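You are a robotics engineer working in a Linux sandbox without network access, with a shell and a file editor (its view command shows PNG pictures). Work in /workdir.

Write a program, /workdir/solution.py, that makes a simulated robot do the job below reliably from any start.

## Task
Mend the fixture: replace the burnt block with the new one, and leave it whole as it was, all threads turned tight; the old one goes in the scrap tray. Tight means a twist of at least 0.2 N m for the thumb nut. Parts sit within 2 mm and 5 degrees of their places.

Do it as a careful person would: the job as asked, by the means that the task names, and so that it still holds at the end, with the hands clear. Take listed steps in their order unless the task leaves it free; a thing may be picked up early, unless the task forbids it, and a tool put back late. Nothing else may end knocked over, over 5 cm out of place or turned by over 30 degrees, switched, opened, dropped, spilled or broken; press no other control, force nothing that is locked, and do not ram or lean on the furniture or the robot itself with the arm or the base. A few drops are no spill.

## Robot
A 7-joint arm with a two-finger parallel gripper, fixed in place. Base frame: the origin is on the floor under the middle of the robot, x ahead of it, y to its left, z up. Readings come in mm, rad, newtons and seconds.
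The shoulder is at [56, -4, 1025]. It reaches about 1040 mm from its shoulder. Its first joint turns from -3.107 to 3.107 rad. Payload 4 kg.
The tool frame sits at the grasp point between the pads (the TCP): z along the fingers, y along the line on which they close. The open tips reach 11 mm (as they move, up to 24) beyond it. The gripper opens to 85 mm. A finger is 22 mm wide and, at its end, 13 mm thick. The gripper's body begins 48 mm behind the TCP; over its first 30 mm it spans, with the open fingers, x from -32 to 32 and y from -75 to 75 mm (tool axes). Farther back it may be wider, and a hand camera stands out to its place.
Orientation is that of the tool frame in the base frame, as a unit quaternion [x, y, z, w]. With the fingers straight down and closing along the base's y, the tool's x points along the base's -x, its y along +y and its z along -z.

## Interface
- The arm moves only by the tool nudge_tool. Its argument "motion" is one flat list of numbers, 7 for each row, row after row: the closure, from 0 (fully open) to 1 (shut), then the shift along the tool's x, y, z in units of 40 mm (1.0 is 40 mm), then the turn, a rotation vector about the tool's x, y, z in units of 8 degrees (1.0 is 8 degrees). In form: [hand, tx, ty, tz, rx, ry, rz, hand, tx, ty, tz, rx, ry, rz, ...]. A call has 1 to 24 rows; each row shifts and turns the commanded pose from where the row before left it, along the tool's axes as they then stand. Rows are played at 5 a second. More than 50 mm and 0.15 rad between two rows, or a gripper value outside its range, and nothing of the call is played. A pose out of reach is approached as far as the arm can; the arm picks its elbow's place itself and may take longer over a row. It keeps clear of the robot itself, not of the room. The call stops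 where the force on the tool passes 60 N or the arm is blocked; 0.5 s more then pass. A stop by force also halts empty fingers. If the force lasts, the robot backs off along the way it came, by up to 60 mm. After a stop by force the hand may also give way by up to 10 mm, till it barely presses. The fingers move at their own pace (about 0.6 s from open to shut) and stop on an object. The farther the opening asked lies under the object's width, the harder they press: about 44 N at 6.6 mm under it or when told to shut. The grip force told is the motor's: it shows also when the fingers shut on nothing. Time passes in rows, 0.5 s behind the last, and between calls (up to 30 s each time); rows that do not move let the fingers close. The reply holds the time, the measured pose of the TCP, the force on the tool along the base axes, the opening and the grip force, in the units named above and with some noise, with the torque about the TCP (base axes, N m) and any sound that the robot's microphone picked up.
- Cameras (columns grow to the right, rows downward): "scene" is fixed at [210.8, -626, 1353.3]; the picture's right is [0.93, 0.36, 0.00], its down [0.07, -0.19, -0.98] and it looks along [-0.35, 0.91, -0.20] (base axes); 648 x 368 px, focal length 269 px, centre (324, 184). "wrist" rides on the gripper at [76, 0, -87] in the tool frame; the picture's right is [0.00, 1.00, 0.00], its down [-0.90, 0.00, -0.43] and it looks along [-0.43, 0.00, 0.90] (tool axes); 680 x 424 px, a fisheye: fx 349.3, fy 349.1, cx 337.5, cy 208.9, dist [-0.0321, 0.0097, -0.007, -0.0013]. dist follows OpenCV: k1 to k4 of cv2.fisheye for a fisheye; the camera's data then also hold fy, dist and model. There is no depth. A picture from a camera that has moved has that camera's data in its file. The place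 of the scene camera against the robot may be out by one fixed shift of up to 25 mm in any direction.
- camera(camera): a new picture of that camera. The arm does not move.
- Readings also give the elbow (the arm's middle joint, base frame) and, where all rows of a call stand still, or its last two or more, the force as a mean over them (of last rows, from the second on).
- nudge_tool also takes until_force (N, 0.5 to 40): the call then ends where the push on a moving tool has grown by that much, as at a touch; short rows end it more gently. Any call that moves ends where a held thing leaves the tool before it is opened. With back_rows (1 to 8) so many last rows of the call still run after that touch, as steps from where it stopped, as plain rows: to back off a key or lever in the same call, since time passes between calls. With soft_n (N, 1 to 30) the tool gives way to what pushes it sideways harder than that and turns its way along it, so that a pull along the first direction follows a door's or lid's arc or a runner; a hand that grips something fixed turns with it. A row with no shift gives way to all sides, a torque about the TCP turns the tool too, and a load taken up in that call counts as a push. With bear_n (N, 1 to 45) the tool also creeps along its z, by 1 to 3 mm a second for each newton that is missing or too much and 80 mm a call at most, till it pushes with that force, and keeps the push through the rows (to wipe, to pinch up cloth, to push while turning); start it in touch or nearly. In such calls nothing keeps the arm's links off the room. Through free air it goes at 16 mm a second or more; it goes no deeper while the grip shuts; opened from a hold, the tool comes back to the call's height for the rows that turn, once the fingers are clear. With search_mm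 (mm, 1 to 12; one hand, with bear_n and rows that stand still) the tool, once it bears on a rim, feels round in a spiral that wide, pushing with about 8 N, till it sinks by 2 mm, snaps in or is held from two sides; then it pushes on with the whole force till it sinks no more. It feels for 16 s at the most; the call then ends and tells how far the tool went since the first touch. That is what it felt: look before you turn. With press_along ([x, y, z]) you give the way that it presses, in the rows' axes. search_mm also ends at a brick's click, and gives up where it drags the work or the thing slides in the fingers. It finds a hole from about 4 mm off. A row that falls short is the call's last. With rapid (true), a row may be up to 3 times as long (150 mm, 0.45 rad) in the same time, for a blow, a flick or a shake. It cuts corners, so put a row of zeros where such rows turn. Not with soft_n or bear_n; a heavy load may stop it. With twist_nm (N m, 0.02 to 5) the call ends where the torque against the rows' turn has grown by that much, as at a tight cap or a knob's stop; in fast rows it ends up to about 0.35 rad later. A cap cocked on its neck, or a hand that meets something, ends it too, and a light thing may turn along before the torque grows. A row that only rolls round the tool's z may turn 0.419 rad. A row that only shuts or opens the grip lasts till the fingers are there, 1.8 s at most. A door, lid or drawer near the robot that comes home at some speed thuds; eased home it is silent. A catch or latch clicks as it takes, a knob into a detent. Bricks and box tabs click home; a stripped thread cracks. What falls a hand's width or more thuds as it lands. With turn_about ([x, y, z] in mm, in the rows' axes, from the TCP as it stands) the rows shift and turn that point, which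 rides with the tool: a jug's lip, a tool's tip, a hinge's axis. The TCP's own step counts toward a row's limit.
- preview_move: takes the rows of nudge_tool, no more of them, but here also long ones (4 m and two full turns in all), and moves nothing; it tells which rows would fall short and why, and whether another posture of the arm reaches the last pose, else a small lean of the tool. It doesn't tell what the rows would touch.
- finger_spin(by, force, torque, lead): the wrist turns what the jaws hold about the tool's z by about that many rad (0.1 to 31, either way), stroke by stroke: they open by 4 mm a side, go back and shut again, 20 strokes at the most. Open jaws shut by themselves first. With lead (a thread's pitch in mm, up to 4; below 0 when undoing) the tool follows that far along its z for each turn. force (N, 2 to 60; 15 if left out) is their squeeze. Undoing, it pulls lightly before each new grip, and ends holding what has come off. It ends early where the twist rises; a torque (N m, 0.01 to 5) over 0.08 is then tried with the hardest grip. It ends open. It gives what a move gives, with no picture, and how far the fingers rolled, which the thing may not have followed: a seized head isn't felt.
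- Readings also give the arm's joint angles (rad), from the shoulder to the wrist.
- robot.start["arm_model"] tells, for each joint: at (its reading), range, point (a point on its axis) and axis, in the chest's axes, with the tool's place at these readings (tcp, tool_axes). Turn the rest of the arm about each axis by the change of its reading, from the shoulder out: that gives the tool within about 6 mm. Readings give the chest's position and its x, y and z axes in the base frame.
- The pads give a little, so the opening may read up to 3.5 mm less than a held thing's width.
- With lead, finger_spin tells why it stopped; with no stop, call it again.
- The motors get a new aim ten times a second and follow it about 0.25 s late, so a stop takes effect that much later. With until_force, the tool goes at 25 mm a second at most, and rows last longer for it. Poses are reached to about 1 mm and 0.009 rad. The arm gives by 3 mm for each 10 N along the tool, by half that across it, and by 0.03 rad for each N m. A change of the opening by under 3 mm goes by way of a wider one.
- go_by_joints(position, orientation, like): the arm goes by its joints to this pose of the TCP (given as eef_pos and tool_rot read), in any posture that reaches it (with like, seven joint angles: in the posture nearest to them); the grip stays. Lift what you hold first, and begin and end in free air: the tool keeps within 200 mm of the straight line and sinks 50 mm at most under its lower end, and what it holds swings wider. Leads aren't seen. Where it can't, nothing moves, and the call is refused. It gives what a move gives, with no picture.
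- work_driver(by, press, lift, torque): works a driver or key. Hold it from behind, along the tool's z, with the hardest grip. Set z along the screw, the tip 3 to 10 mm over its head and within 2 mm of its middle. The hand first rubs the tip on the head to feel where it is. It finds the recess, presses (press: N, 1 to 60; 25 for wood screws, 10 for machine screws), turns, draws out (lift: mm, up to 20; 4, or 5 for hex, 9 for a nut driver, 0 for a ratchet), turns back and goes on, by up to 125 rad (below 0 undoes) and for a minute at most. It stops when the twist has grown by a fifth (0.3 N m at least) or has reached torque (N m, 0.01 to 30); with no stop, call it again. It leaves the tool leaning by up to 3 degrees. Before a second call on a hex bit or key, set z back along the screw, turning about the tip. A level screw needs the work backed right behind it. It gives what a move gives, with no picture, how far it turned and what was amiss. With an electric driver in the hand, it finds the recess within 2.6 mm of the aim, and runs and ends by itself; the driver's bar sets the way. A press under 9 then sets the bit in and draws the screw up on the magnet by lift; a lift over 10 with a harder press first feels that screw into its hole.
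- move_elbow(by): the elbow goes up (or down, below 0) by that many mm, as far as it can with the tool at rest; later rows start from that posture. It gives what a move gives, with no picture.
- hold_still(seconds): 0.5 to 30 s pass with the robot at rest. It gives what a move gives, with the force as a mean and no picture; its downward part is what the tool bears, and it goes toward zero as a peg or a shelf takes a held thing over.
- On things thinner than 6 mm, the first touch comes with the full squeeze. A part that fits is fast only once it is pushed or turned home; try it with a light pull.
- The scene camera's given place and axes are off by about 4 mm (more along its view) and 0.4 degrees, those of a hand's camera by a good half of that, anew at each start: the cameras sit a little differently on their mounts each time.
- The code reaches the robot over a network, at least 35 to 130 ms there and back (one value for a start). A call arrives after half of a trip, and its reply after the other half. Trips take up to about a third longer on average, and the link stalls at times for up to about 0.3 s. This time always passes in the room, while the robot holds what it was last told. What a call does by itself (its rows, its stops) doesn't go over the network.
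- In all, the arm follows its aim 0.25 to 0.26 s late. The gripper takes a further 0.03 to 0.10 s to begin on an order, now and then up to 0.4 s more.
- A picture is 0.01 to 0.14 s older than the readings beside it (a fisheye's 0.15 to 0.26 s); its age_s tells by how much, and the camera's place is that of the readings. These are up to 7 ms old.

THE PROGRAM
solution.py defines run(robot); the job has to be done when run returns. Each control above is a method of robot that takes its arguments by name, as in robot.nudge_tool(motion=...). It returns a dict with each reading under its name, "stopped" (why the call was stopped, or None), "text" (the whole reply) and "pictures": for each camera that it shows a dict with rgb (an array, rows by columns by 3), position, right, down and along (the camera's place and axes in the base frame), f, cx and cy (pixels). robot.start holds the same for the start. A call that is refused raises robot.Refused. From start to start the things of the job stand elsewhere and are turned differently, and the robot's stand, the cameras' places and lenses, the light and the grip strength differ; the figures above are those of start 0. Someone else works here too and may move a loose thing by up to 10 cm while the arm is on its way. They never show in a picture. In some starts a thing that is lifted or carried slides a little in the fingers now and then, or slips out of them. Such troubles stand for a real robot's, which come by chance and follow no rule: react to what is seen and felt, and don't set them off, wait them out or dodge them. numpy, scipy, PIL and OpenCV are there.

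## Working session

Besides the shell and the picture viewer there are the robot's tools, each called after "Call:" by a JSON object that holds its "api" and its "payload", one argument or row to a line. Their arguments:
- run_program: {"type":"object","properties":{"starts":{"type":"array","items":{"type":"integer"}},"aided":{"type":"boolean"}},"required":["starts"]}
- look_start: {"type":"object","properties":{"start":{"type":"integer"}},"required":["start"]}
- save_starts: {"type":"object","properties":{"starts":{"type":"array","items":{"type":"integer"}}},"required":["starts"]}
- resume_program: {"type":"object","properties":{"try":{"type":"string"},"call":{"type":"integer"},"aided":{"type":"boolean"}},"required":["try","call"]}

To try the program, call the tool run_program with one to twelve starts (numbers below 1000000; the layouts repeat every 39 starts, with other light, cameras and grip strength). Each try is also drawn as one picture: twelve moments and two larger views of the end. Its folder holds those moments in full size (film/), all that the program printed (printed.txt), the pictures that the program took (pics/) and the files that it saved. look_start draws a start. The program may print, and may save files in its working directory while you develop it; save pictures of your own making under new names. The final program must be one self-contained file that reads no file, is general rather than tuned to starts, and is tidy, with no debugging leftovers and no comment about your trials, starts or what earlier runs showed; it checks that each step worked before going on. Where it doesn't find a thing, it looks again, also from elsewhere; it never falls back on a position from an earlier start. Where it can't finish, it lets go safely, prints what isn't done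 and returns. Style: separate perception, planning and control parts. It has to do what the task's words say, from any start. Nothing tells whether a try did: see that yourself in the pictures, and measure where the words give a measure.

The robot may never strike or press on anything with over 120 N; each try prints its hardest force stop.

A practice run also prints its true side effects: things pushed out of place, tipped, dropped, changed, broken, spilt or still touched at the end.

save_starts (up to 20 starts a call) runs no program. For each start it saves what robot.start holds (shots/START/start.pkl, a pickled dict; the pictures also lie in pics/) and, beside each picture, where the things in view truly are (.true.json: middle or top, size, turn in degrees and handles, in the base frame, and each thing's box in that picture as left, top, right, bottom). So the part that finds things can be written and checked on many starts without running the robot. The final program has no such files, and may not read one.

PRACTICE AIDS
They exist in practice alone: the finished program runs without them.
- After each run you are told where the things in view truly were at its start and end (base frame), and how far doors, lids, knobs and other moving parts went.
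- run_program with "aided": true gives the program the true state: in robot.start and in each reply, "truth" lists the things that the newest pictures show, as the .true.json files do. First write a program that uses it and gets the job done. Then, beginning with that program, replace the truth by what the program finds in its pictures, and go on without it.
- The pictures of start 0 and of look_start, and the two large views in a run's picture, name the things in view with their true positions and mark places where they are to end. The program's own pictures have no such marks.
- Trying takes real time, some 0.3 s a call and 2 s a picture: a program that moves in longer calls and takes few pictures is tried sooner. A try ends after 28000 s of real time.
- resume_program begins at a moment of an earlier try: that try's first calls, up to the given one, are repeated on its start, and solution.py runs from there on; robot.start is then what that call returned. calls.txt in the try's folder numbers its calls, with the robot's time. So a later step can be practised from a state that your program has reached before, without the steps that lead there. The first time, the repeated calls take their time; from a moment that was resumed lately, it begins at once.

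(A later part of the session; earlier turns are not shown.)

View /tmp/a.png

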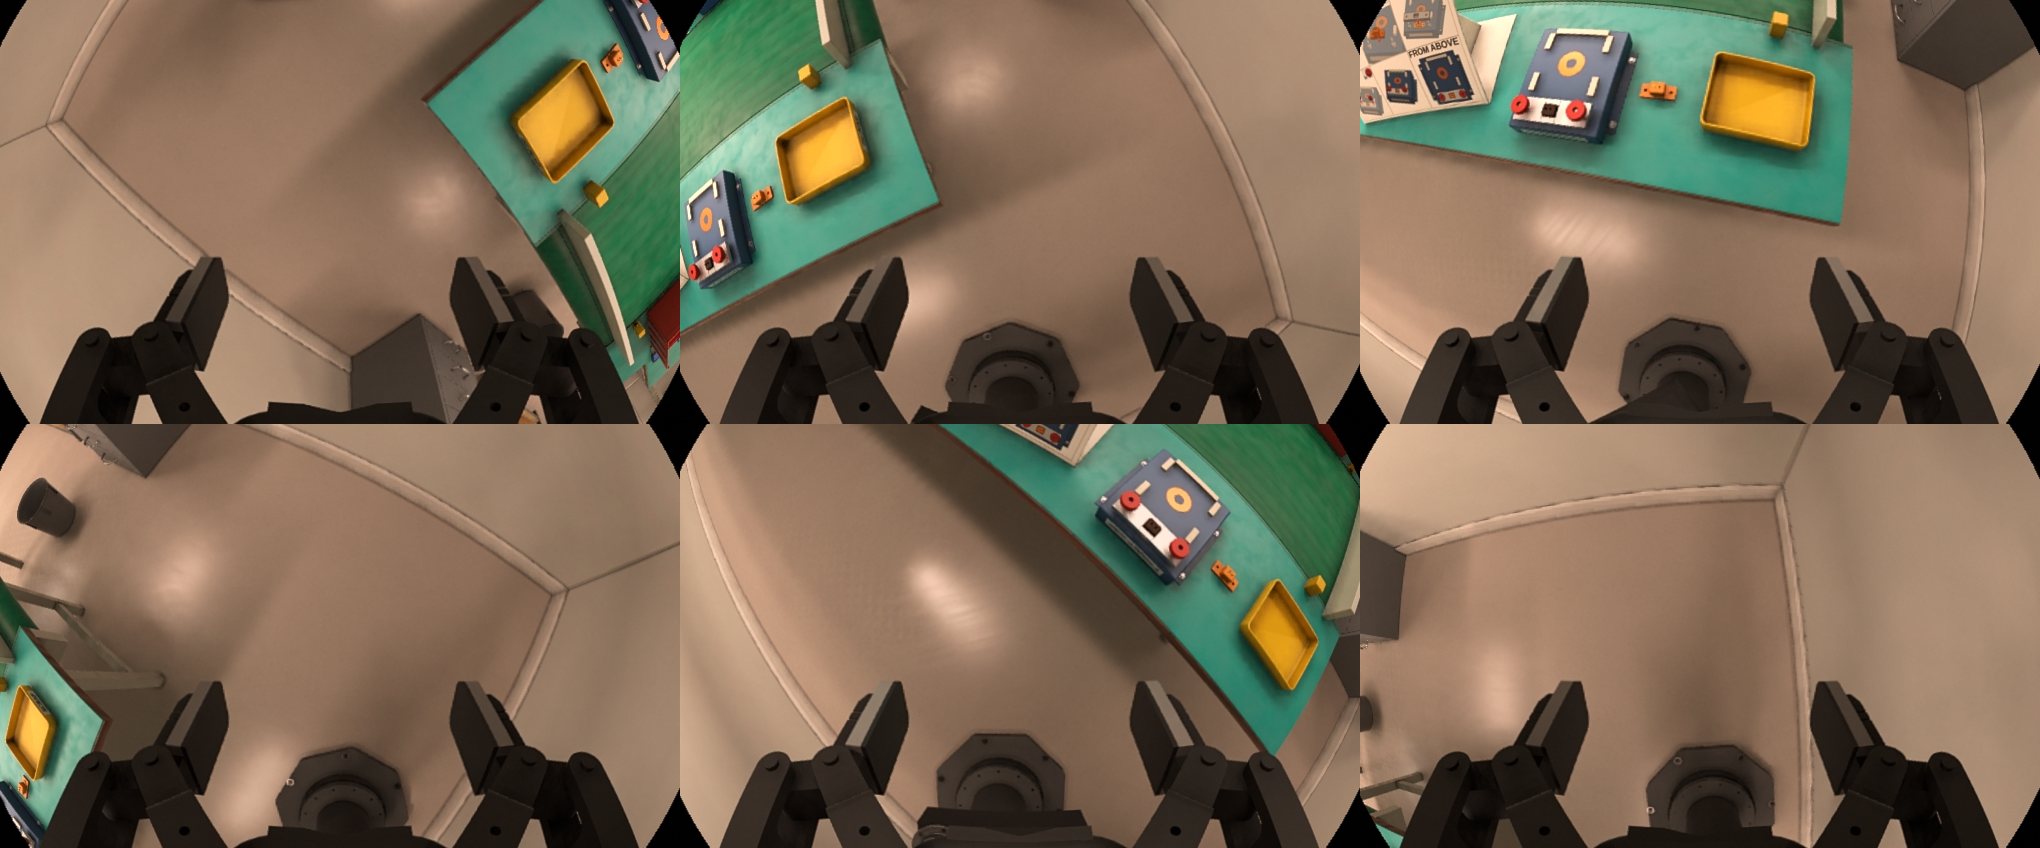

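```bash
cd /workdir && ls && wc -l src/*.py && md5sum solution.py && cat src/60_job.py
```

```text
build.py
dev
dump.py
mont.py
pics
runs
sh.py
shots
shp.py
solution.py
src
start0
vis.py
   71 src/10_geometry.py
  192 src/20_models.py
  191 src/30_perception.py
  189 src/35_parts.py
  229 src/40_planning.py
  164 src/50_control.py
  715 src/60_job.py
 1751 total
7aac0854ea0f951cf921a7a0caf50c3e  solution.py
# ----------------------------------------------------------------------------------------------
# The job
# ----------------------------------------------------------------------------------------------

GOOD_FIT, CLEAR_FIT = 0.55, 0.78
SURE_ENOUGH, VERY_SURE = {PLATE: 0.5, NEW_BLOCK: 0.35, NUT: 0.3, OLD_BLOCK: 0.25}, 0.6
TRIES = 12
UPRIGHT = 5 * DEG
NUT_GAP = 34.5
PLATE_ENTRY, NUT_ENTRY = STUD_TOP - PLATE_Z, STUD_TOP - NUT_Z - THREAD_LENGTH
SEAT_TWIST, FINAL_TWIST, PROOF_TWIST = 0.18, 0.70, 0.35
SURVEY_LOOKS = ((0, 170, 30, 0), (-110, 90, 5, 0), (0, 90, 0, 0), (0, 80, 60, 25), (80, 80, 35, 25), (80, 90, 5, 0))


class Part:
    """What is known of a loose thing.

    place: where it is taken to be; rest: a flat place kept for it; astray: it may lie in any way;
    doubted: the last look before a grip missed it, so it gets measured once more.
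    """

    def __init__(self, name, kind):
        self.name, self.kind = name, kind
        self.place, self.rest = None, None
        self.astray, self.doubted = False, False

    def seen_at(self, place):
        """Takes a new measurement, keeping track of which end and face of the part is which.

        A plate that has tipped onto its edge has turned its top face the way that it went.
        """
        way = place[:2, 3] - self.place[:2, 3] + 30 * self.place[:2, 2]
        if self.kind is PLATE and tilt(place) > 80 * DEG and place[:2, 2] @ way < 0:
            place = turned_over(place)
        self.place = max(equal_places(self.kind, place), key=lambda equal: equal[:3, 0] @ self.place[:3, 0])


class Job:
    def __init__(self, robot):
        self.arm = Arm(robot)
        self.reach = self.arm.reach
        self.fixture = None
        self.nuts = {-1: Part("left thumb nut", NUT), 1: Part("right thumb nut", NUT)}
        self.plate = Part("clamp plate", PLATE)
        self.old_block = Part("burnt block", OLD_BLOCK)
        self.new_block = Part("new block", NEW_BLOCK)
        self.tray = Part("scrap tray", TRAY)
        self.held, self.grip = None, None
        self.failed_grips = []

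    def steps(self):
        """The steps of the job in their order, each with what it achieves."""
        steps = [("find the fixture, the new block and the tray", self.survey)]
        steps += [(f"take off the {nut.name}", lambda s=side: self.take_nut_off(s)) for side, nut in self.nuts.items()]
        steps += [("take off the clamp plate", lambda: self.put(self.plate, self.plate.rest)),
                  ("put the burnt block in the scrap tray", self.scrap),
                  ("put the new block on its pins", lambda: self.put(self.new_block, self.fixture, PIN_TOP)),
                  ("put the clamp plate back", lambda: self.put(self.plate, self.plate_seat, PLATE_ENTRY))]
        steps += [(f"screw on the {nut.name}", lambda s=side: self.put_nut_on(s)) for side, nut in self.nuts.items()]
        steps += [(f"tighten the {nut.name}", lambda s=side: self.tighten(s)) for side, nut in self.nuts.items()]
        return steps + [("confirm that all parts are in their places", self.inspect)]

    # Places

    def on_fixture(self, x, y, z):
        return self.fixture @ pose((x, y, z))

    def nut_seat(self, side, rise=0.0):
        return self.on_fixture(side * STUD_X, 0, NUT_Z + rise)

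    @property
    def plate_seat(self):
        return self.on_fixture(0, 0, PLATE_Z)

    @property
    def deck(self):
        return self.fixture[2, 3]

    @property
    def bench(self):
        return self.deck - DECK_HEIGHT

    def over_deck(self, place):
        x, y, _ = apply(inverse(self.fixture), place[:3, 3])
        return DECK[0] < x < DECK[1] and DECK[2] < y < DECK[3]

    def over_tray(self, place, margin=0.0):
        if self.tray.place is None:
            return False
        local = apply(inverse(self.tray.place), place[:3, 3])
        return np.all(np.abs(local[:2]) < np.array(TRAY.outline) / 2 + margin)

    def floor_under(self, place):
        return self.deck if self.over_deck(place) else self.bench + TRAY_FLOOR * self.over_tray(place)

    def clear_height(self):
        """The tool's height at which the fingers and what they hold pass over the fixture."""
        below = FINGER_REACH if self.held is None else max(FINGER_REACH, self.grip[2, 3])
        over = 25 * any(part.astray for part in self.parts())
        return self.deck + NUT_Z + NUT.top + 5 + below + over

    def parts(self):
        return [*self.nuts.values(), self.plate, self.old_block, self.new_block, self.tray]

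    def things(self, but=None):
        """The shapes that are known to lie about, with their poses."""
        others = [part for part in self.parts() if part not in (but, self.held) and part.place is not None]
        return [(BARE_FIXTURE, self.fixture)] + [(part.kind.shape, part.place) for part in others]

    def obstacles(self, but):
        return self.things(but) + [(GROUND, self.fixture)]

    def in_hand(self):
        return [] if self.held is None else [(self.held.kind.shape, self.arm.tool @ self.grip)]

    # Looking

    def look_at(self, point, bearing, height, back=30.0, lean=0.0):
        """A view of the point from above, the tool so far over it and back from it."""
        way = self.reach.outward(point) + bearing
        place = point + height * UP - back * np.array([np.cos(way), np.sin(way), 0])
        self.arm.travel(self.reach.leaned(tool_down(place, way, lean)), self.clear_height())
        return self.arm.look()

    def look_outward(self, azimuth, radius, height):
        """A view from high up in one direction, reached in swings of at most 60 degrees round the shoulder."""
        spoke = np.array([radius * np.cos(azimuth), radius * np.sin(azimuth), height - self.reach.shoulder[2]])
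        for _ in range(4):
            swing = wrap(azimuth - self.reach.outward(self.arm.tool[:3, 3]))
            left = swing - np.clip(swing, -60 * DEG, 60 * DEG)
            goal = level(*self.reach.shoulder, -left) @ tool_down(spoke, azimuth, 32 * DEG)
            if not self.arm.swing_to(goal):
                self.arm.move(goal)
            if left == 0:
                break
        return self.arm.look()

    def search_fixture(self):
        """Looks round from high up till two views from different places agree on the fixture."""
        def within_reach(view):
            return [place for place in find_fixture(view)
                    if self.reach.allows(self.reach.leaned(tool_down(place[:3, 3], 0)))]

        height = max(self.arm.tool[2, 3], self.reach.shoulder[2] + 75)
        view = self.arm.look()
        found = within_reach(view)
        rows, columns = np.nonzero(view.mask(BLUE) * (view.hsv[..., 1] > 0.35))
        if found:
            hint = found[0][:3, 3]
        elif len(rows) > 200:
            hint = view.camera[:3, 3] + 450 * view.ray((np.median(columns), np.median(rows)))
        else:
            hint = self.arm.tool[:3, 3]
        for radius in (430, 330, 530):
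            for offset in (0, 35, -35, 70, -70, 105, -105):
                azimuth = np.clip(self.reach.outward(hint) + offset * DEG, *AZIMUTH_RANGE)
                for first in within_reach(self.look_outward(azimuth, radius, height)):
                    azimuth = self.reach.outward(first[:3, 3]) - 10 * DEG
                    view = self.look_outward(azimuth, radius + 20, height)
                    for second in within_reach(view):
                        if np.linalg.norm(first[:3, 3] - second[:3, 3]) < 12:
                            return second, view
        raise Unfinished("the fixture was not found")

    def survey(self):
        self.fixture, overview = self.search_fixture()
        for _ in range(3):
            middle = apply(self.fixture, (0, 50, 0))
            views = [self.look_at(middle, bearing * DEG, height, back, lean * DEG)
                     for bearing, height, back, lean in SURVEY_LOOKS]
            self.fixture, self.arm.mount_error, support = calibrate(views, self.fixture)
            note("calibrated", support, self.fixture[:3, 3], heading(self.fixture[:3, 0]) / DEG, self.arm.mount_error[:3, 3], rotvec(self.arm.mount_error) / DEG)
            if support > 0.8:
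                break
        else:
            raise Unfinished("the fixture could not be measured")
        for side, nut in self.nuts.items():
            nut.place, nut.rest = self.nut_seat(side), self.on_fixture(side * 36, 90, 0)
        self.plate.place, self.plate.rest = self.plate_seat, self.on_fixture(0, 50, GUIDE_TOP)
        self.old_block.place = self.fixture
        overview.camera = overview.stated @ self.arm.mount_error
        for part in (self.tray, self.new_block):
            part.place = self.spot(part, overview, self.fixture[:3, 3], 520, CLEAR_FIT)
            if part.place is None:
                self.search(part)
        self.new_block.rest = self.new_block.place

    def spot(self, part, view, middle, radius, least=GOOD_FIT):
        """The pose at which the view shows the part lying within the radius, or None."""
        kind, others, found = part.kind, self.things(but=part), []
        if kind is TRAY:
            return find_tray(view, self.bench, middle, radius, others + self.in_hand())
        if part.place is not None:
            found.append(fit_resting([view], kind, part.place, others))
            if found[0][1] > CLEAR_FIT:
                note("spot", part.name, "as expected", found[0][1], self.describe(found[0][0]))
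                return found[0][0]
        patches = self.patches(part, [view], [view.mask(kind.colour)], middle, radius)
        found += [fit_resting([view], kind, patch, others) for patch in patches
                  if self.on_floor(part, patch, view) and not self.over_tray(patch, 8)]
        note("spot", part.name, [(round(s, 2), self.describe(p)) for p, s in found])
        place, support = max(found, key=lambda fit: fit[1], default=(None, 0))
        return place if support > least else None

    def patches(self, part, views, masks, middle, radius):
        """Where the masks show something like the part, at the height of the bench or of the deck."""
        return [patch for floor in (self.bench, self.deck)
                for patch in colour_patches(views, masks, part.kind, floor, middle, radius)
                if not self.is_twin(part, patch)]

    def is_twin(self, part, place):
        return any(nut is not part and nut.kind is part.kind and apart(nut.place, place) < 18
                   for nut in self.nuts.values())

    def on_floor(self, part, place, view):
        """Whether a place is on the deck, in the tray or on the bench's mat."""
        if abs(self.floor_under(place) - place[2, 3]) > TRAY_FLOOR + 1:
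            return False
        around = apply(place, circle((0, 0, 0), max(part.kind.outline) / 2 + 12, 24)[0])
        return self.over_deck(place) or self.over_tray(place) or view.share(TEAL, around) > 0.3

    def wide_views(self, part):
        """Views from over the part's last place, then from all round the fixture, each with its middle."""
        middle = apply(self.fixture, (0, 50, 0))
        looks = [(middle, bearing * DEG, 160, 20, 35 * DEG) for bearing in (-90, 0, 90)]
        looks += [(middle, bearing * DEG, 200, 0, 0) for bearing in (0, -100)]
        if part.place is not None:
            looks = [(np.r_[part.place[:2, 3], self.deck], 0, 130, 40, 10 * DEG)] + looks
        return ((self.look_at(*look), look[0]) for look in looks)

    def search(self, part):
        """Finds a part that stands upright somewhere on the bench."""
        for least in (CLEAR_FIT, GOOD_FIT):
            for view, middle in self.wide_views(part):
                place = self.spot(part, view, middle, 520, least)
                if place is not None:
                    part.place = place
                    return
        raise Unfinished(f"the {part.name} was not found")

    def examine(self, part, hint):
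        """The pose of a part that lies near the hint in any way, as seen from four sides, or None."""
        self.arm.ask_gap(FULL_GAP)
        middle = np.r_[hint[:2, 3], self.deck]
        bearings = np.array([-135, -45, 45, 135]) * DEG * (1 if self.arm.bearing < 0 else -1)
        views = [self.look_at(middle, bearing, self.clear_height() - self.deck, -10) for bearing in bearings]
        self.follow_nuts(views, but=part)
        return self.make_out(part, views, hint)

    def make_out(self, part, views, hint):
        """The pose that the views make surest for the part, at the hint or at a patch of its colour, or None."""
        masks = [likeness(view, part.kind, self.fixture) for view in views]
        patches = sorted(self.patches(part, views, masks, hint[:3, 3], 130), key=lambda patch: apart(patch, hint))
        tried, best = [], (None, SURE_ENOUGH[part.kind])
        for patch in [hint, *patches]:
            point = np.r_[patch[:2, 3], self.floor_under(patch) + 12]
            if best[1] < VERY_SURE and len(tried) < 6 and all(np.linalg.norm(point - other) > 12 for other in tried):
                tried.append(point)
                place, sureness = find_lying(views, masks, part.kind, point, self.things(part), self.fixture)
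                note("examined", part.name, self.describe(patch), self.describe(place), sureness)
                if sureness > best[1] and not self.is_twin(part, place):
                    best = place, sureness
        return best[0]

    def locate(self, part):
        """Finds a part that has gone astray: near its last place, else wherever its colour shows."""
        def hints():
            yield part.place
            for view, middle in self.wide_views(part):
                patches = self.patches(part, [view], [likeness(view, part.kind, self.fixture)], middle, 400)
                patches = [patch for patch in patches
                           if apart(patch, part.place) < 250 and self.on_floor(part, patch, view)]
                yield from sorted(patches, key=lambda patch: apart(patch, part.place))[:3]

        part.astray, tried = True, []
        for hint in hints():
            if all(apart(hint, other) > 30 for other in tried):
                tried.append(hint)
                place = self.examine(part, hint)
                if place is not None and apart(place, hint) > 50:
                    place = self.examine(part, place)
                if place is not None:
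                    return part.seen_at(place)
        raise Unfinished(f"the {part.name} was not found")

    def loose_nuts(self):
        return [nut for side, nut in self.nuts.items()
                if nut is not self.held and apart(nut.place, self.nut_seat(side)) > 8]

    def follow_nuts(self, views, but=None):
< truncated lines 315-417 >
...m.tool) @ way.gripped_place)

    def lay_out(self, part):
        """Sets a pinched part on its flat place so that it drops upright, or at least nearer to that."""
        arm = self.arm
        part.astray = True
        goal = plan_lay_out(part.kind, self.grip, arm.load, part.rest, self.obstacles(part), self.reach, arm.bearing)
        note("lay out", self.describe(goal), self.describe(goal @ self.grip))
        try:
            if not arm.go_vertically(10, 20, 3):
                raise Stopped(f"the {part.name} did not come up")
            self.withdraw()
            arm.travel(shifted(goal, 15 * UP), self.clear_height(), 20)
            arm.go_vertically(-25, 4, 2)
            note("laid", self.describe(arm.tool @ self.grip), arm.reading["wrist_force"])
        finally:
            self.release()
        arm.move(arm.tool @ pose((0, 0, -40)), 4, until_force=10)

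    def check_grip(self):
        """Measures how the part lies in the fingers."""
        before = self.grip  # dev
        self.grip = find_grip(self.arm.look(), self.held.kind, self.grip)
        note("grip", self.held.name, self.grip[:3, 3], self.grip[:3, 3] - before[:3, 3], rotvec(self.grip @ inverse(before)) / DEG)

    def choose_turn(self, place):
        """The place turned for the held part: the plate as it was, else with room for the fingers and little turn."""
        arm, others = self.arm, self.obstacles(self.held)

        def cost(equal):
            tool = equal @ inverse(self.grip)
            bearing, lack = self.reach.bearing(tool), max(3 - finger_room(tool, arm.load + 9, others), 0)
            reversed_plate = self.held is self.plate and equal[:3, 0] @ place[:3, 0] < 0
            return abs(bearing - arm.bearing) + 2 * lack + 30 * reversed_plate + 100 * (abs(bearing) > BEARING_LIMIT)

        return min(equal_places(self.held.kind, place), key=cost)

    def set_down(self, place, entry):
        """Lowers the held part and tells whether it got to the place; pins or studs begin 'entry' over that."""
        arm, place = self.arm, self.choose_turn(place)

        def aim(height):
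            return self.reach.leaned(shifted(place, height * UP) @ inverse(self.grip))

        def height():
            return (arm.tool @ self.grip)[2, 3] - place[2, 3]

        def lower():
            arm.go_vertically(-height() - 6, 5, 1.5)
            self.check_grip()
            note("lowered", self.describe(arm.tool @ self.grip), arm.reading["wrist_force"])

        arm.travel(aim(max(entry + 12, 16)), self.clear_height(), 25)
        self.check_grip()
        if arm.move(aim(entry + 3), 3, until_force=5) and entry:
            arm.trim(aim(entry + 3), 0.35)
        note("hover", self.describe(arm.tool @ self.grip), arm.reading["wrist_force"])
        lower()
        caught_at = np.inf
        while entry and 2.2 < height() < caught_at - 2:
            caught_at = height()
            arm.feel_for_hole()
            note("felt", self.describe(arm.tool @ self.grip), arm.reading["wrist_force"])
            lower()
        return height() < (3.0 if entry else 6.0)

    def release(self):
        """Opens the fingers a little and notes where the part was left."""
        part, self.held, self.arm.load = self.held, None, None
        part.place = self.arm.tool @ self.grip
        self.arm.set_gap(self.arm.gap + 9)

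    def withdraw(self):
        """Takes the hand up to the clear height and sets it upright there."""
        arm, now = self.arm, self.arm.tool
        if now[2, 3] < self.clear_height():
            arm.move(self.reach.leaned(shifted(now, (self.clear_height() - now[2, 3]) * UP)), 15)
        upright = self.reach.leaned(tool_down(arm.tool[:3, 3], heading(now[:3, 0])))
        if np.linalg.norm(rotvec(inverse(now) @ upright)) > 15 * DEG:
            arm.move(upright)

    def recover(self):
        """After a step that failed: lets go of what is not held properly, and backs off upward."""
        arm = self.arm
        arm.pause()
        if self.held is not None and not arm.holds(arm.load):
            self.held.astray = True
            self.release()
        elif self.held is None and arm.reading["grip_force"] > 2:
            arm.set_gap(arm.gap + 9)
        try:
            self.withdraw()
        except Stopped:
            self.recover()

    def persist(self, attempt, failure):
        """Repeats an attempt till it reports success; after a mishap the hand is first taken clear."""
        for _ in range(TRIES):
            try:
                if attempt():
                    return
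            except Stopped as mishap:
                note("MISHAP", mishap, self.arm.reading["text"])
                self.recover()
        raise Unfinished(failure)

    def put(self, part, place, entry=0.0):
        """Brings a part to a place and sees that it lies there."""
        def is_there():
            askew = wrap(heading(part.place[:3, 0]) - heading(place[:3, 0]), np.pi) * bool(part.kind.symmetry)
            near = apart(part.place, place) < (1.8 if entry else 6) and abs(part.place[2, 3] - place[2, 3]) < 1.5
            return near and tilt(part.place) < 3 * DEG and abs(askew) < (4 if entry else 8) * DEG

        def attempt():
            if self.held is not part:
                self.find(part)
                if is_there():
                    return True
                if part.kind is not NUT:
                    self.clear_way(part, place)
                self.pick(part)
            if not self.set_down(place, entry):
                self.make_room(part, place)
                return False
            self.release()
            self.withdraw()
            part.place = level(*part.place[:2, 3], place[2, 3], heading(part.place[:3, 0]))
            seen = self.spot(part, self.arm.look(), place[:3, 3], 130)
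            if seen is not None:
                part.seen_at(seen)
            part.astray = seen is None or not is_there()
            return not part.astray

        self.persist(attempt, f"the {part.name} could not be put in its place")
        part.astray = False

    def make_room(self, part, place):
        """After a part would not go down: lays it aside and takes away any nut that is in its way."""
        note("NO ROOM", part.name)
        self.withdraw()
        if place is not part.rest:
            self.set_down(part.rest, 0.0)
        elif part is self.plate:
            self.set_down(self.plate_seat, PLATE_ENTRY)
        else:
            self.set_down(self.on_fixture(0, 115, 0), 0.0)
        self.release()
        part.astray = True
        self.withdraw()
        self.follow_nuts([self.look_at(place[:3, 3], bearing * DEG, 110) for bearing in (-60, 60)], but=part)
        self.clear_way(part, place)

    def clear_way(self, part, place):
        """Takes back to its rest any nut that is known to stand where the part may go, unless the part is on it."""
        for nut in self.loose_nuts():
            to_part, *to_goals = (part.kind.shape.distances(apply(inverse(at), nut.place[None, :3, 3]))[0]
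                                  for at in (part.place, place, part.rest))
            if nut is not part and apart(nut.place, nut.rest) > 6 and to_part > 14 and min(to_goals) < 40:
                self.put(nut, nut.rest)

    def scrap(self):
        """Lays the burnt block in the tray, wherever that stands by then."""
        block = self.old_block

        def attempt():
            if block.astray and self.scrapped():
                return True
            if self.held is not block:
                self.find(block)
                self.pick(block)
            self.look_for_tray()
            yaw = heading((self.arm.tool @ self.grip)[:3, 0])
            if not self.set_down(level(*block.rest[:3, 3], yaw), 0.0):
                raise Stopped("the burnt block met something over the tray")
            self.release()
            self.withdraw()
            block.astray = not self.scrapped()
            return not block.astray

        self.persist(attempt, "the burnt block could not be laid in the tray")
        block.astray = False

    def scrapped(self):
        """Whether the tray is seen to hold something of the block's size."""
        view = self.look_for_tray()
        note("in the tray", filled_area(view, self.tray.place))
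        return filled_area(view, self.tray.place) > 400

    def look_for_tray(self):
        """A view of the tray from above, after following it to where it now stands."""
        for _ in range(3):
            middle = np.r_[self.tray.place[:2, 3], self.deck]
            view = self.look_at(middle, self.arm.bearing, self.clear_height() - self.deck + 35, 35)
            place = self.spot(self.tray, view, middle, 220)
            note("tray", place is not None and self.describe(place))
            if place is None:
                self.search(self.tray)
                continue
            moved, self.tray.place = apart(place, self.tray.place), place
            self.old_block.rest = shifted(place, TRAY_FLOOR * UP)
            if moved < 25:
                return view
        raise Stopped("the scrap tray could not be made out from near by")

    # The thumb nuts

    def grip_nut(self, side, bearing):
        """Shuts the fingers on a nut on its stud, true to the stud's axis."""
        arm, point = self.arm, apply(self.nuts[side].place, (0, 0, NUT.tips + FINGER_REACH))
        tool = self.reach.leaned(tool_down(point, self.reach.outward(point) + bearing))
        arm.ask_gap(NUT_GAP)
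        if apart(arm.tool, tool) > 4 or arm.tool[2, 3] > tool[2, 3] + 8:
            above = shifted(tool, (NUT.top - NUT.tips + 5) * UP)
            arm.travel(above, self.clear_height())
            arm.trim(above, 0.8)
            if not arm.move(tool, 4, until_force=6):
                raise Stopped("the fingers met something beside the nut")
        else:
            arm.play([arm.row()] + arm.rows_to_roll(self.reach.bearing(tool) - arm.bearing) + [arm.row()])
        arm.trim(tool, 0.6, 4)
        arm.set_gap(0)
        if not arm.holds(NUT.widths[0]):
            raise Stopped(f"the {self.nuts[side].name} is not between the fingers")

    def turn_nut(self, side, angle, step=0.41, press=0.0, **options):
        """Turns the gripped nut, following its thread; tells whether the twist ended the turn."""
        arm, before = self.arm, self.arm.bearing
        rows = [arm.row((0, 0, press))] if press else []
        arm.play(rows + arm.rows_to_roll(angle, angle * PITCH / (2 * np.pi), step), **options)
        rise = self.rise(side) + (arm.bearing - before) * PITCH / (2 * np.pi)
        self.nuts[side].place = self.nut_seat(side, np.clip(rise, 0, THREAD_LENGTH))
        note("turn", round((arm.bearing - before) / DEG), bool(arm.reading["stopped"]), self.describe(arm.tool), arm.reading["wrist_force"], arm.reading["moment"], arm.reading["grip_force"])
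        return "torque" in (arm.reading["stopped"] or "")

    def rise(self, side):
        """How far up its thread a nut is reckoned to be."""
        return self.nuts[side].place[2, 3] - self.nut_seat(side)[2, 3]

    def take_nut_off(self, side):
        nut = self.nuts[side]

        def attempt():
            for _ in range(14):
                self.grip_nut(side, -SWEEP)
                gripped = inverse(self.arm.tool) @ nut.place
                self.turn_nut(side, 2 * SWEEP)
                if self.rise(side) > THREAD_LENGTH - 0.3 and self.arm.go_vertically(4, 4, 1):
                    self.take(nut, squared_up(NUT, gripped))
                    return True
            raise Unfinished(f"the {nut.name} does not come off")

        self.persist(attempt, f"the {nut.name} could not be unscrewed")
        self.put(nut, nut.rest)

    def put_nut_on(self, side):
        nut = self.nuts[side]

        def attempt():
            for _ in range(16):
                self.grip_nut(side, SWEEP)
                press = 1.5 * (self.rise(side) > THREAD_LENGTH - 1.2 * PITCH)
                if self.turn_nut(side, -2 * SWEEP, press=press, twist_nm=SEAT_TWIST) and self.rise(side) < 1.5:
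                    return True
            raise Unfinished(f"the {nut.name} does not run down its thread")

        start = self.nut_seat(side, THREAD_LENGTH)
        self.put(nut, start, NUT_ENTRY)
        nut.place = start
        self.persist(attempt, f"the {nut.name} could not be screwed on")
        nut.place = self.nut_seat(side)
        self.arm.set_gap(NUT_GAP)

    def tighten(self, side):
        """Turns the nut finger-tight, then proves with a fresh grip that it resists a set twist."""
        def attempt():
            for angle, twist in ((50, FINAL_TWIST), (30, FINAL_TWIST), (20, PROOF_TWIST)):
                self.grip_nut(side, 30 * DEG)
                resisted = self.turn_nut(side, -angle * DEG, 2.5 * DEG, twist_nm=twist)
            return resisted

        self.persist(attempt, f"the {self.nuts[side].name} does not get tight")
        self.arm.set_gap(NUT_GAP)

    def inspect(self):
        """Sees that the burnt block is in the tray, the new one under the plate and the nuts down."""
        self.withdraw()
        self.old_block.astray = True
        self.scrap()
        views = [self.look_at(self.fixture[:3, 3], bearing * DEG, 100, 30, 15 * DEG) for bearing in (-40, 50)]
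        seats = [(self.plate, self.plate_seat)] + [(nut, self.nut_seat(side)) for side, nut in self.nuts.items()]
        for part, seat in seats:
            seen, support = fit_pose(views, part.kind.shape, seat, (2, 2, 2, 0.02, 0.02, 0.02), self.things(part))
            note("final", part.name, support, self.describe(seen))
            if support < GOOD_FIT or apart(seen, seat) > 2 or abs(seen[2, 3] - seat[2, 3]) > 2.5:
                raise Unfinished(f"the {part.name} is not seen in its place")
        note("orange", [view.share(ORANGE, apply(self.fixture, circle((0, 0, 19), 7, 16)[0])) for view in views])
        if max(view.share(ORANGE, apply(self.fixture, circle((0, 0, 19), 7, 16)[0])) for view in views) < 0.5:
            raise Unfinished("the new block is not seen in the plate's window")

    def let_go(self):
        """Sets down whatever is held where the hand is, and takes the hand away."""
        arm = self.arm
        width, arm.load = arm.load, None
        if self.held is not None and arm.holds(width):
            arm.go_vertically(self.bench - 3 - (arm.tool @ self.grip)[2, 3], 4, 2)
        self.held = None
        arm.set_gap(min(arm.gap + 9, FULL_GAP))
        if self.fixture is not None:
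            self.withdraw()


def run(robot):
    job = Job(robot)
    steps = job.steps()
    for index, (_, step) in enumerate(steps):
        note("STEP", steps[index][0], job.arm.reading["t"])
        try:
            step()
        except (Unfinished, robot.Refused) as trouble:
            job.let_go()
            print(f"Stopped: {trouble}. Not done: {'; '.join(name for name, _ in steps[index:])}.")
            return
    print("The fixture is mended.")
```

```bash
cd /workdir && cat src/30_perception.py src/35_parts.py
```

```text
# ----------------------------------------------------------------------------------------------
# Perception
# ----------------------------------------------------------------------------------------------

MOUNT_DOUBT = np.array([3.0, 3.0, 4.0, 0.005, 0.005, 0.005])
EDGE_CONTRAST = 7.0
WARM_GREY = np.array([1.0, 0.955, 0.895])


def white_balance(rgb):
    """Gains for red, green and blue that undo the colour cast, judged by the room's warm grey floor and walls."""
    pixels = rgb[::4, ::4].reshape(-1, 3)
    tints = np.log(pixels[(pixels.max(1) > 30) & (pixels.max(1) < 245)] / WARM_GREY + 1)
    tints -= tints.mean(1, keepdims=True)
    cast = np.zeros(3)
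    for _ in range(4):
        cast = np.median(tints[np.argsort(np.linalg.norm(tints - cast, axis=1))[:len(tints) // 2]], axis=0)
    return np.exp(cast.max() - cast).astype(np.float32)


class View:
    """One picture of the fisheye hand camera, with the places of the camera and the tool."""

    def __init__(self, picture, tool, gap, mount_error, gains):
        self.rgb = picture["rgb"].astype(np.float32)
        balanced = np.minimum(self.rgb * gains / 255, 1)
        self.hsv = cv2.cvtColor(cv2.GaussianBlur(balanced, (0, 0), 0.7), cv2.COLOR_RGB2HSV)
        axes = np.column_stack([picture["right"], picture["down"], picture["along"]])
        self.stated = pose(picture["position"], rotvec(axes))
        self.camera = self.stated @ mount_error
        self.focal = np.array([picture["f"], picture["fy"]])
        self.centre = np.array([picture["cx"], picture["cy"]])
        self.lens = np.r_[np.asarray(picture["dist"])[::-1], 1.0]
        self.tool, self.hand = tool, hand_shape(gap)

    def pixels(self, local):
        """Pixels of points given in the camera's frame."""
        radius = np.hypot(local[..., 0], local[..., 1])
        angle = np.minimum(np.arctan2(radius, local[..., 2]), 1.3)
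        scale = angle * np.polyval(self.lens, angle ** 2) / np.maximum(radius, 1e-9)
        return local[..., :2] * scale[..., None] * self.focal + self.centre

    def project(self, points):
        return self.pixels(apply(inverse(self.camera), points))

    def ray(self, pixels):
        offset = (np.asarray(pixels) - self.centre) / self.focal
        angle = bent = np.minimum(np.linalg.norm(offset, axis=-1, keepdims=True), 1.2)
        for _ in range(8):
            angle = bent / np.polyval(self.lens, angle ** 2)
        return np.concatenate([unit(offset) * np.sin(angle), np.cos(angle)], axis=-1) @ self.camera[:3, :3].T

    def inside(self, pixels):
        size = np.array(self.rgb.shape[1::-1])
        in_lens = np.linalg.norm((pixels - self.centre) / self.focal, axis=-1) < 0.97
        return in_lens & np.all((pixels > 4) & (pixels < size - 5), axis=-1)

    def sees(self, points, things=()):
        """Which points are in the picture and behind neither the hand nor one of the things."""
        seen = self.inside(self.project(points))
        for shape, place in [(self.hand, self.tool), *things]:
            local = inverse(place)
            seen &= ~shape.hides(apply(local, self.camera[:3, 3]), apply(local, points))
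        return seen

    def mask(self, colour):
        (hue0, hue1), (sat0, sat1), (val0, val1) = colour
        hue, sat, val = cv2.split(self.hsv)
        hit = (hue - hue0) % 360 <= hue1 - hue0
        hit &= (sat >= sat0) & (sat <= sat1) & (val >= val0) & (val <= val1 + 0.01)
        return hit.astype(np.float32)

    def share(self, colour, points, things=()):
        """The share of the points in sight that show the colour; 0 if hardly any is in sight."""
        seen = self.sees(points, things)
        if seen.mean() < 0.2:
            return 0.0
        return float(sample(self.mask(colour), self.project(points[seen])[None]).mean())


def sample(image, pixels, smooth=cv2.INTER_LINEAR):
    return cv2.remap(image, pixels.astype(np.float32), None, smooth)


def edges_in_sight(view, shape, place, others):
    eye = apply(inverse(place), view.camera[:3, 3])
    facing = ((eye - shape.points) * shape.facing).sum(1) >= 0
    return facing & view.sees(apply(place, shape.points), [(shape, place), *others])


def edge_normals(view, in_camera, points, tangents):
    pixels = view.pixels(apply(in_camera, points))
    along = unit(view.pixels(apply(in_camera, points + 0.1 * tangents)) - pixels)
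    return pixels, along[:, ::-1] * [1, -1]


def nearest_edges(view, pixels, normals, reach):
    """For each pixel, the offset along its normal to the clearest edge near it, and its contrast."""
    steps = np.arange(-reach - 1.5, reach + 1.6, 0.5)
    lines = pixels[:, None] + steps[:, None] * normals[:, None]
    beside = 0.7 * normals[:, None, ::-1] * [1, -1]
    profile = sum(sample(view.rgb, lines + k * beside, cv2.INTER_CUBIC) for k in (-1, 0, 1)) / 3
    slope = np.linalg.norm(profile[:, 2:] - profile[:, :-2], axis=2)
    before, here, after, steps = slope[:, :-2], slope[:, 1:-1], slope[:, 2:], steps[2:-2]
    peaks = np.where((here >= before) & (here >= after), here, 0)
    best = np.arange(len(pixels)), (peaks * np.exp(-(steps / reach) ** 2)).argmax(1)
    bend = np.minimum(before[best] - 2 * here[best] + after[best], -1e-6)
    return steps[best[1]] + np.clip(0.25 * (before[best] - after[best]) / bend, -0.5, 0.5), peaks[best]


def match_edges(view, shape, in_camera, reach, others):
    """The shape's edge points in sight, where the picture shows them, and how clearly."""
    seen = edges_in_sight(view, shape, view.camera @ in_camera, others)
    if not seen.any():
        return np.zeros((0, 3)), np.zeros((0, 2)), np.zeros((0, 2)), np.zeros(0)
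    pixels, normals = edge_normals(view, in_camera, shape.points[seen], shape.tangents[seen])
    offsets, contrast = nearest_edges(view, pixels, normals, reach)
    weights = np.clip(contrast / EDGE_CONTRAST - 1, 0, 1)
    return shape.points[seen], pixels + offsets[:, None] * normals, normals, weights


def fit_edges(views, shape, in_camera, doubt, reaches, others=()):
    """Least squares over unknowns x, expected 0 +- doubt, that lay a shape's edges on the views'.

    in_camera(x, view) is the shape's pose in that camera. Returns x and the share of the edge
    points in sight that ended on an edge of the picture.
    """
    def misses(x):
        return np.concatenate([((view.pixels(apply(in_camera(x, view), points)) - found) * normals).sum(1)
                               for view, (points, found, normals, _) in zip(views, matches)])

    x = np.zeros(len(doubt))
    for reach in reaches:
        matches = [match_edges(view, shape, in_camera(x, view), reach, others) for view in views]
        clear = np.concatenate([match[3] for match in matches])
        if len(clear) < 20:
            return x, 0.0
        miss = misses(x)
        slopes = np.column_stack([(misses(x + 1e-3 * step) - miss) / 1e-3 for step in np.diag(doubt)])
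        for _ in range(4):
            weighted = slopes.T * (clear / (1 + (miss / (0.25 * reach)) ** 2))
            step = -np.linalg.solve(weighted @ slopes + np.eye(len(x)), weighted @ miss + x / doubt)
            x, miss = x + step * doubt, miss + slopes @ step
    return x, float(np.mean(clear * (np.abs(miss) < 1.0)))


def nudged(place, x):
    """A pose shifted by x[:3] and turned by x[3:] about its origin, along the outer frame's axes."""
    return pose(place[:3, 3] + x[:3], pose(turn=x[3:])[:3, :3] @ place[:3, :3])


def fit_pose(views, shape, guess, doubt, others=(), reaches=(5, 3, 2, 2)):
    """The pose near the guess that suits the views best, and the share of edges that agree."""
    x, support = fit_edges(views, shape, lambda x, view: inverse(view.camera) @ nudged(guess, x),
                           np.array(doubt, float), reaches, others)
    return nudged(guess, x), support


def find_fixture(view):
    """Poses at which the view shows two red nuts, the copper ring or blue deck, and the edges; best first."""
    count, _, stats, centres = cv2.connectedComponentsWithStats(view.mask(RED).astype(np.uint8))
    largest = sorted(range(1, count), key=lambda i: -stats[i, cv2.CC_STAT_AREA])[:12]
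    rays = [view.ray(centres[i]) for i in largest if stats[i, cv2.CC_STAT_AREA] > 40]
    drops = [ray / -ray[2] for ray in rays if ray[2] < -0.3]
    ring, deck = circle(RING, 15, 16)[0], circle(RING, 34, 16)[0]
    found = []
    for left in drops:
        for right in drops:
            depth = 2 * STUD_X / max(np.linalg.norm(right - left), 1e-6)
            if not 80 < depth < 900:
                continue
            middle = view.camera[:3, 3] + depth * (left + right) / 2 - (NUT_Z + 12) * UP
            guess = level(*middle, heading(right - left))
            if max(view.share(COPPER, apply(guess, ring)), view.share(BLUE, apply(guess, deck))) > 0.5:
                found.append(fit_pose([view], FIXTURE, guess, (8, 8, 20, 1e-4, 1e-4, 0.1), (), (6, 4, 3, 2, 2)))
    return [place for place, support in sorted(found, key=lambda f: -f[1]) if support > 0.5]


def calibrate(views, guess):
    """The fixture's pose and the error of the camera's stated place, from views all round it."""
    def fixture(x):
        return nudged(guess, np.r_[x[:3], 0, 0, x[3]])

    def in_camera(x, view):
        return inverse(view.stated @ pose(x[4:7], x[7:])) @ fixture(x)

    doubt = np.r_[10, 10, 10, 0.05, MOUNT_DOUBT]
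    x, support = fit_edges(views, FIXTURE, in_camera, doubt, (14, 12, 9, 7, 5, 3, 2, 2))
    return fixture(x), pose(x[4:7], x[7:]), support


def outline_kernel(outline, yaw, scale):
    """A filter that rewards colour inside a turned rectangle and punishes it in a band round it."""
    half, band = np.array(outline) / 2, 9.0
    reach = int(np.linalg.norm(half + band) / scale) + 1
    x, y = np.meshgrid(*[np.arange(-reach, reach + 1) * scale] * 2)
    beyond = np.maximum(np.abs(x * np.cos(yaw) + y * np.sin(yaw)) - half[0],
                        np.abs(y * np.cos(yaw) - x * np.sin(yaw)) - half[1])
    inner, outer = beyond < 0, (beyond > 3) & (beyond < band)
    return (inner / inner.sum() - 0.7 * outer / outer.sum()).astype(np.float32)


def colour_patches(views, masks, kind, floor, middle, radius):
    """Level poses on the floor, near the middle, where the views' masks have a patch of the kind's outline."""
    scale = 3.0 if kind is TRAY else 1.5
    steps = np.arange(-radius, radius + 1, scale)
    x, y = np.meshgrid(middle[0] + steps, middle[1] + steps)
    top_view = np.zeros(x.shape, np.float32)
    for view, mask in zip(views, masks):
        pixels = view.project(np.dstack([x, y, np.full_like(x, floor + kind.seen_at)]))
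        top_view += sample(mask, pixels) * view.inside(pixels) / len(views)
    yaws = np.arange(0, max(kind.symmetry, 0.01), 7.5 * DEG)
    scores = np.array([cv2.filter2D(top_view, -1, outline_kernel(kind.outline, yaw, scale),
                                    borderType=cv2.BORDER_CONSTANT) for yaw in yaws])
    best, found = scores.max(0), []
    while best.max() > 0.35 and len(found) < 4:
        at = np.unravel_index(best.argmax(), best.shape)
        found.append(level(x[at], y[at], floor, yaws[scores[:, at[0], at[1]].argmax()]))
        best[np.hypot(x - x[at], y - y[at]) < 0.8 * min(kind.outline)] = 0
    return found


def find_tray(view, floor, middle, radius, things):
    """The tray's pose: a yellow patch of its size that is yellow all along the inside of its rim."""
    inner = np.vstack([edge[0] for edge in rectangle(-48, 48, -62, 62, TRAY_RIM, 8)])
    patches = colour_patches([view], [view.mask(YELLOW)], TRAY, floor, middle, radius)
    return next((patch for patch in patches if view.share(YELLOW, apply(patch, inner), things) > 0.85), None)


def filled_area(view, tray):
    """How many square mm of the tray's floor a dark thing covers."""
    points = np.array([(x, y, TRAY_FLOOR + 8) for x in range(-50, 51, 2) for y in range(-64, 65, 2)])
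    points = apply(tray, points)
    return 4 * view.sees(points).sum() * (1 - view.share(YELLOW, points))


def fit_resting(views, kind, guess, others=()):
    """The best pose near a guess that keeps its height and slope, and its edge support."""
    doubt = (4, 4, 0.3, 0.003, 0.003, 0.1 if kind.symmetry else 1e-4)
    starts = [(0, 0), (2.5, 0), (-2.5, 0), (0, 2.5), (0, -2.5)]
    fits = [fit_pose(views, kind.shape, shifted(guess, (x, y, 0)), doubt, others) for x, y in starts]
    return max(fits, key=lambda fit: fit[1])


def ground_points(view, height):
    """Where the ray of every fourth pixel meets a level plane, as rows by columns by 3."""
    rows, columns = view.rgb.shape[:2]
    rays, eye = view.ray(np.dstack(np.meshgrid(np.arange(2, columns, 4), np.arange(2, rows, 4)))), view.camera[:3, 3]
    return eye + rays * (height - eye[2]) / np.minimum(rays[..., 2:], -0.1)


def beyond_bench(view, bench):
    """A mask of what is seen outside the outline of the bench's mat."""
    points = ground_points(view, bench)[..., :2]
    mat = cv2.erode(view.mask(TEAL), np.ones((7, 7)))[2::4, 2::4] > 0
    if mat.sum() < 200:
        return np.zeros(view.rgb.shape[:2], bool)
    sides = ConvexHull(points[mat]).equations
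    return cv2.resize((points @ sides[:, :2].T + sides[:, 2]).max(2), view.rgb.shape[1::-1]) > 5


def likeness(view, kind, fixture):
    """A mask of the kind's colour, lit or shaded; a half where it may be the ring or the floor, or is too dark."""
    hue, saturation, (_, brightest) = kind.colour
    lemon = view.mask(LEMON)
    tray = lemon * cv2.dilate(cv2.erode(lemon, np.ones((41, 41))), np.ones((141, 141)))
    mask = view.mask((hue, saturation, (0, brightest))) * (1 - tray)
    outline = view.project(apply(fixture, circle(RING, 23, 24)[0]))
    on_ring = cv2.fillConvexPoly(np.zeros(mask.shape, np.uint8), np.int32(outline.round()), 1) > 0
    mask[on_ring | beyond_bench(view, fixture[2, 3] - DECK_HEIGHT)] *= 0.5
    return np.where(view.hsv[..., 2] < 0.09, 0.5, mask).astype(np.float32)


def evidence(view, mask, height, others):
    """A picture that is 1 on the mask, -1 off it and 0 where that height is hidden."""
    points = ground_points(view, height)
    seen = view.sees(points.reshape(-1, 3), others).reshape(points.shape[:2])
    return cv2.GaussianBlur((2 * mask - 1) * cv2.resize(seen.astype(np.float32), mask.shape[::-1]), (0, 0), 1.5)


def edge_field(view):
    """For each pixel a vector as long as an edge near it is clear, at twice the angle of its normal."""
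    across, down = (cv2.Sobel(view.rgb, cv2.CV_32F, k, 1 - k) / 4 for k in (1, 0))
    field = np.dstack([(across ** 2 - down ** 2).sum(2), (2 * across * down).sum(2)])
    strength = (across ** 2 + down ** 2).sum(2, keepdims=True) + (2 * EDGE_CONTRAST) ** 2
    return cv2.GaussianBlur(field / strength, (0, 0), 2.0)


def has_colour(kind, points, normals_up):
    """Which points of a part's skin are sure to show its colour.

    The plate's steep faces mirror what is round them, and a nut's underside is of brass.
    """
    return ((normals_up > 0.5) | (kind is not PLATE)) & ((points[:, 2] > 2.5) | (kind is not NUT))


def outline_poses(views, masks, kind, near, others):
    """Poses of any slope near a point that suit the views' masks and edges, best first."""
    chance, middle = np.random.default_rng(0), kind.skin.mean(0)
    some, few = chance.choice(len(kind.skin), 250), chance.choice(len(kind.shape.points), 100)
    pictures = [evidence(view, mask, near[2], others) for view, mask in zip(views, masks)]
    fields = [edge_field(view) for view in views]

    def scores(places, turns):
        axes = turns.as_matrix().transpose(0, 2, 1)
        spots, faces = (kind.skin[some] - middle) @ axes + places[:, None], kind.normals[some] @ axes
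        edges, ways = (kind.shape.points[few] - middle) @ axes + places[:, None], kind.shape.tangents[few] @ axes
        least, total = np.where(has_colour(kind, kind.skin[some], faces[..., 2]), -1.0, -0.1), 0
        for view, picture, field in zip(views, pictures, fields):
            area = (faces @ unit(view.camera[:3, 3] - places)[:, :, None])[..., 0].clip(0)
            total += (np.maximum(sample(picture, view.project(spots)), least) * area).mean(1)
            pixels = view.project(edges)
            x, y = np.moveaxis(unit(view.project(edges + ways) - pixels), -1, 0)
            total += (sample(field, pixels) * np.dstack([y * y - x * x, -2 * x * y])).sum(2).mean(1)
        return total

    places = near + chance.normal(0, 8, (4000, 3))
    angles = chance.uniform(-np.pi, np.pi, (4000, 3)) * (1, 0.05 if kind is PLATE else 0.5, 1)
    turns = Rotation.from_euler("xyz", angles)
    kept = np.argsort(-scores(places, turns))[:40]
    for stride in np.geomspace(1, 0.05, 16):
        parents = np.repeat(kept, 24)
        strides = stride * np.tile(np.linspace(0, 1, 24), len(kept))[:, None]
        places = places[parents] + 6 * strides * chance.normal(size=(len(parents), 3))
        swings = strides * chance.normal(size=(len(parents), 3)) * (0.5, *[12 / kind.outline[0]] * 2)
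        turns = turns[parents] * Rotation.from_rotvec(swings)
        marks = scores(places, turns)
        kept = marks.reshape(-1, 24).argmax(1) + 24 * np.arange(len(kept))
    return [pose(places[i], turns[i].as_matrix()) @ pose(-middle) for i in kept[np.argsort(-marks[kept])]]


def colour_cover(views, masks, kind, place, others):
    """The share of a part's skin in sight that shows its colour, if the part has this pose."""
    points = apply(place, kind.skin[has_colour(kind, kind.skin, kind.normals @ place[2, :3])][::5])
    shown = [sample(mask, view.project(points[None]))[0][view.sees(points, [(kind.shape, place), *others])]
             for view, mask in zip(views, masks)]
    return np.concatenate([*shown, np.zeros(20)]).mean()


def find_lying(views, masks, kind, near, others, fixture):
    """The pose of a part that lies near a point in any way at all, and how sure that is, from 0 to 1."""
    found = []
    for start in outline_poses(views, masks, kind, near, others)[:8]:
        place, support = fit_pose(views, kind.shape, start, (2, 2, 2, 0.06, 0.06, 0.06), others)
        sunk = -GROUND.distances(apply(inverse(fixture) @ place, kind.skin)).min()
        cover = colour_cover(views, masks, kind, place, others)
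        found.append((place, support * cover * (sunk < 4)))
    place, sureness = max(found, key=lambda fit: fit[1])
    return turned_over(place) if kind is PLATE and tilt(place) > np.pi / 2 else place, sureness


def slid(grip, x):
    """A held part's pose in the tool frame after a shift and a turn about the middle of the grip."""
    middle = pose((0, 0, FINGER_REACH - 6))
    return middle @ nudged(inverse(middle) @ grip, np.array(x, float))


def fit_held(view, kind, grip, reaches=(4, 3, 2, 2)):
    """The held part's pose in the tool frame, near the given one, and its edge support."""
    doubt = np.array([0.6, 0.5, 3.0, 0.005, 0.02, 0.01])
    x, support = fit_edges([view], kind.shape, lambda x, v: inverse(v.camera) @ v.tool @ slid(grip, x),
                           doubt, reaches)
    return slid(grip, x), support


def find_grip(view, kind, grip):
    """The pose to which a held part has slid or swung between the pads."""
    def best(starts):
        return max((fit_held(view, kind, start) for start in starts), key=lambda fit: fit[1])

    found = best(slid(grip, (0, 0, z, 0, 0, 0)) for z in (0, 2, -2, 4, 6, 8))
    if found[1] > 0.7:
        return found[0]
    starts = [slid(grip, (x, 0, z, 0, swing * DEG, 0))
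              for x in range(-8, 9, 2) for z in (-3, 0, 3, 6, 9, 12) for swing in range(-30, 31, 6)]
    starts.sort(key=lambda start: -fit_held(view, kind, start, (3,))[1])
    wider = best(starts[:8])
    return wider[0] if wider[1] > found[1] + 0.12 else found[0]
```

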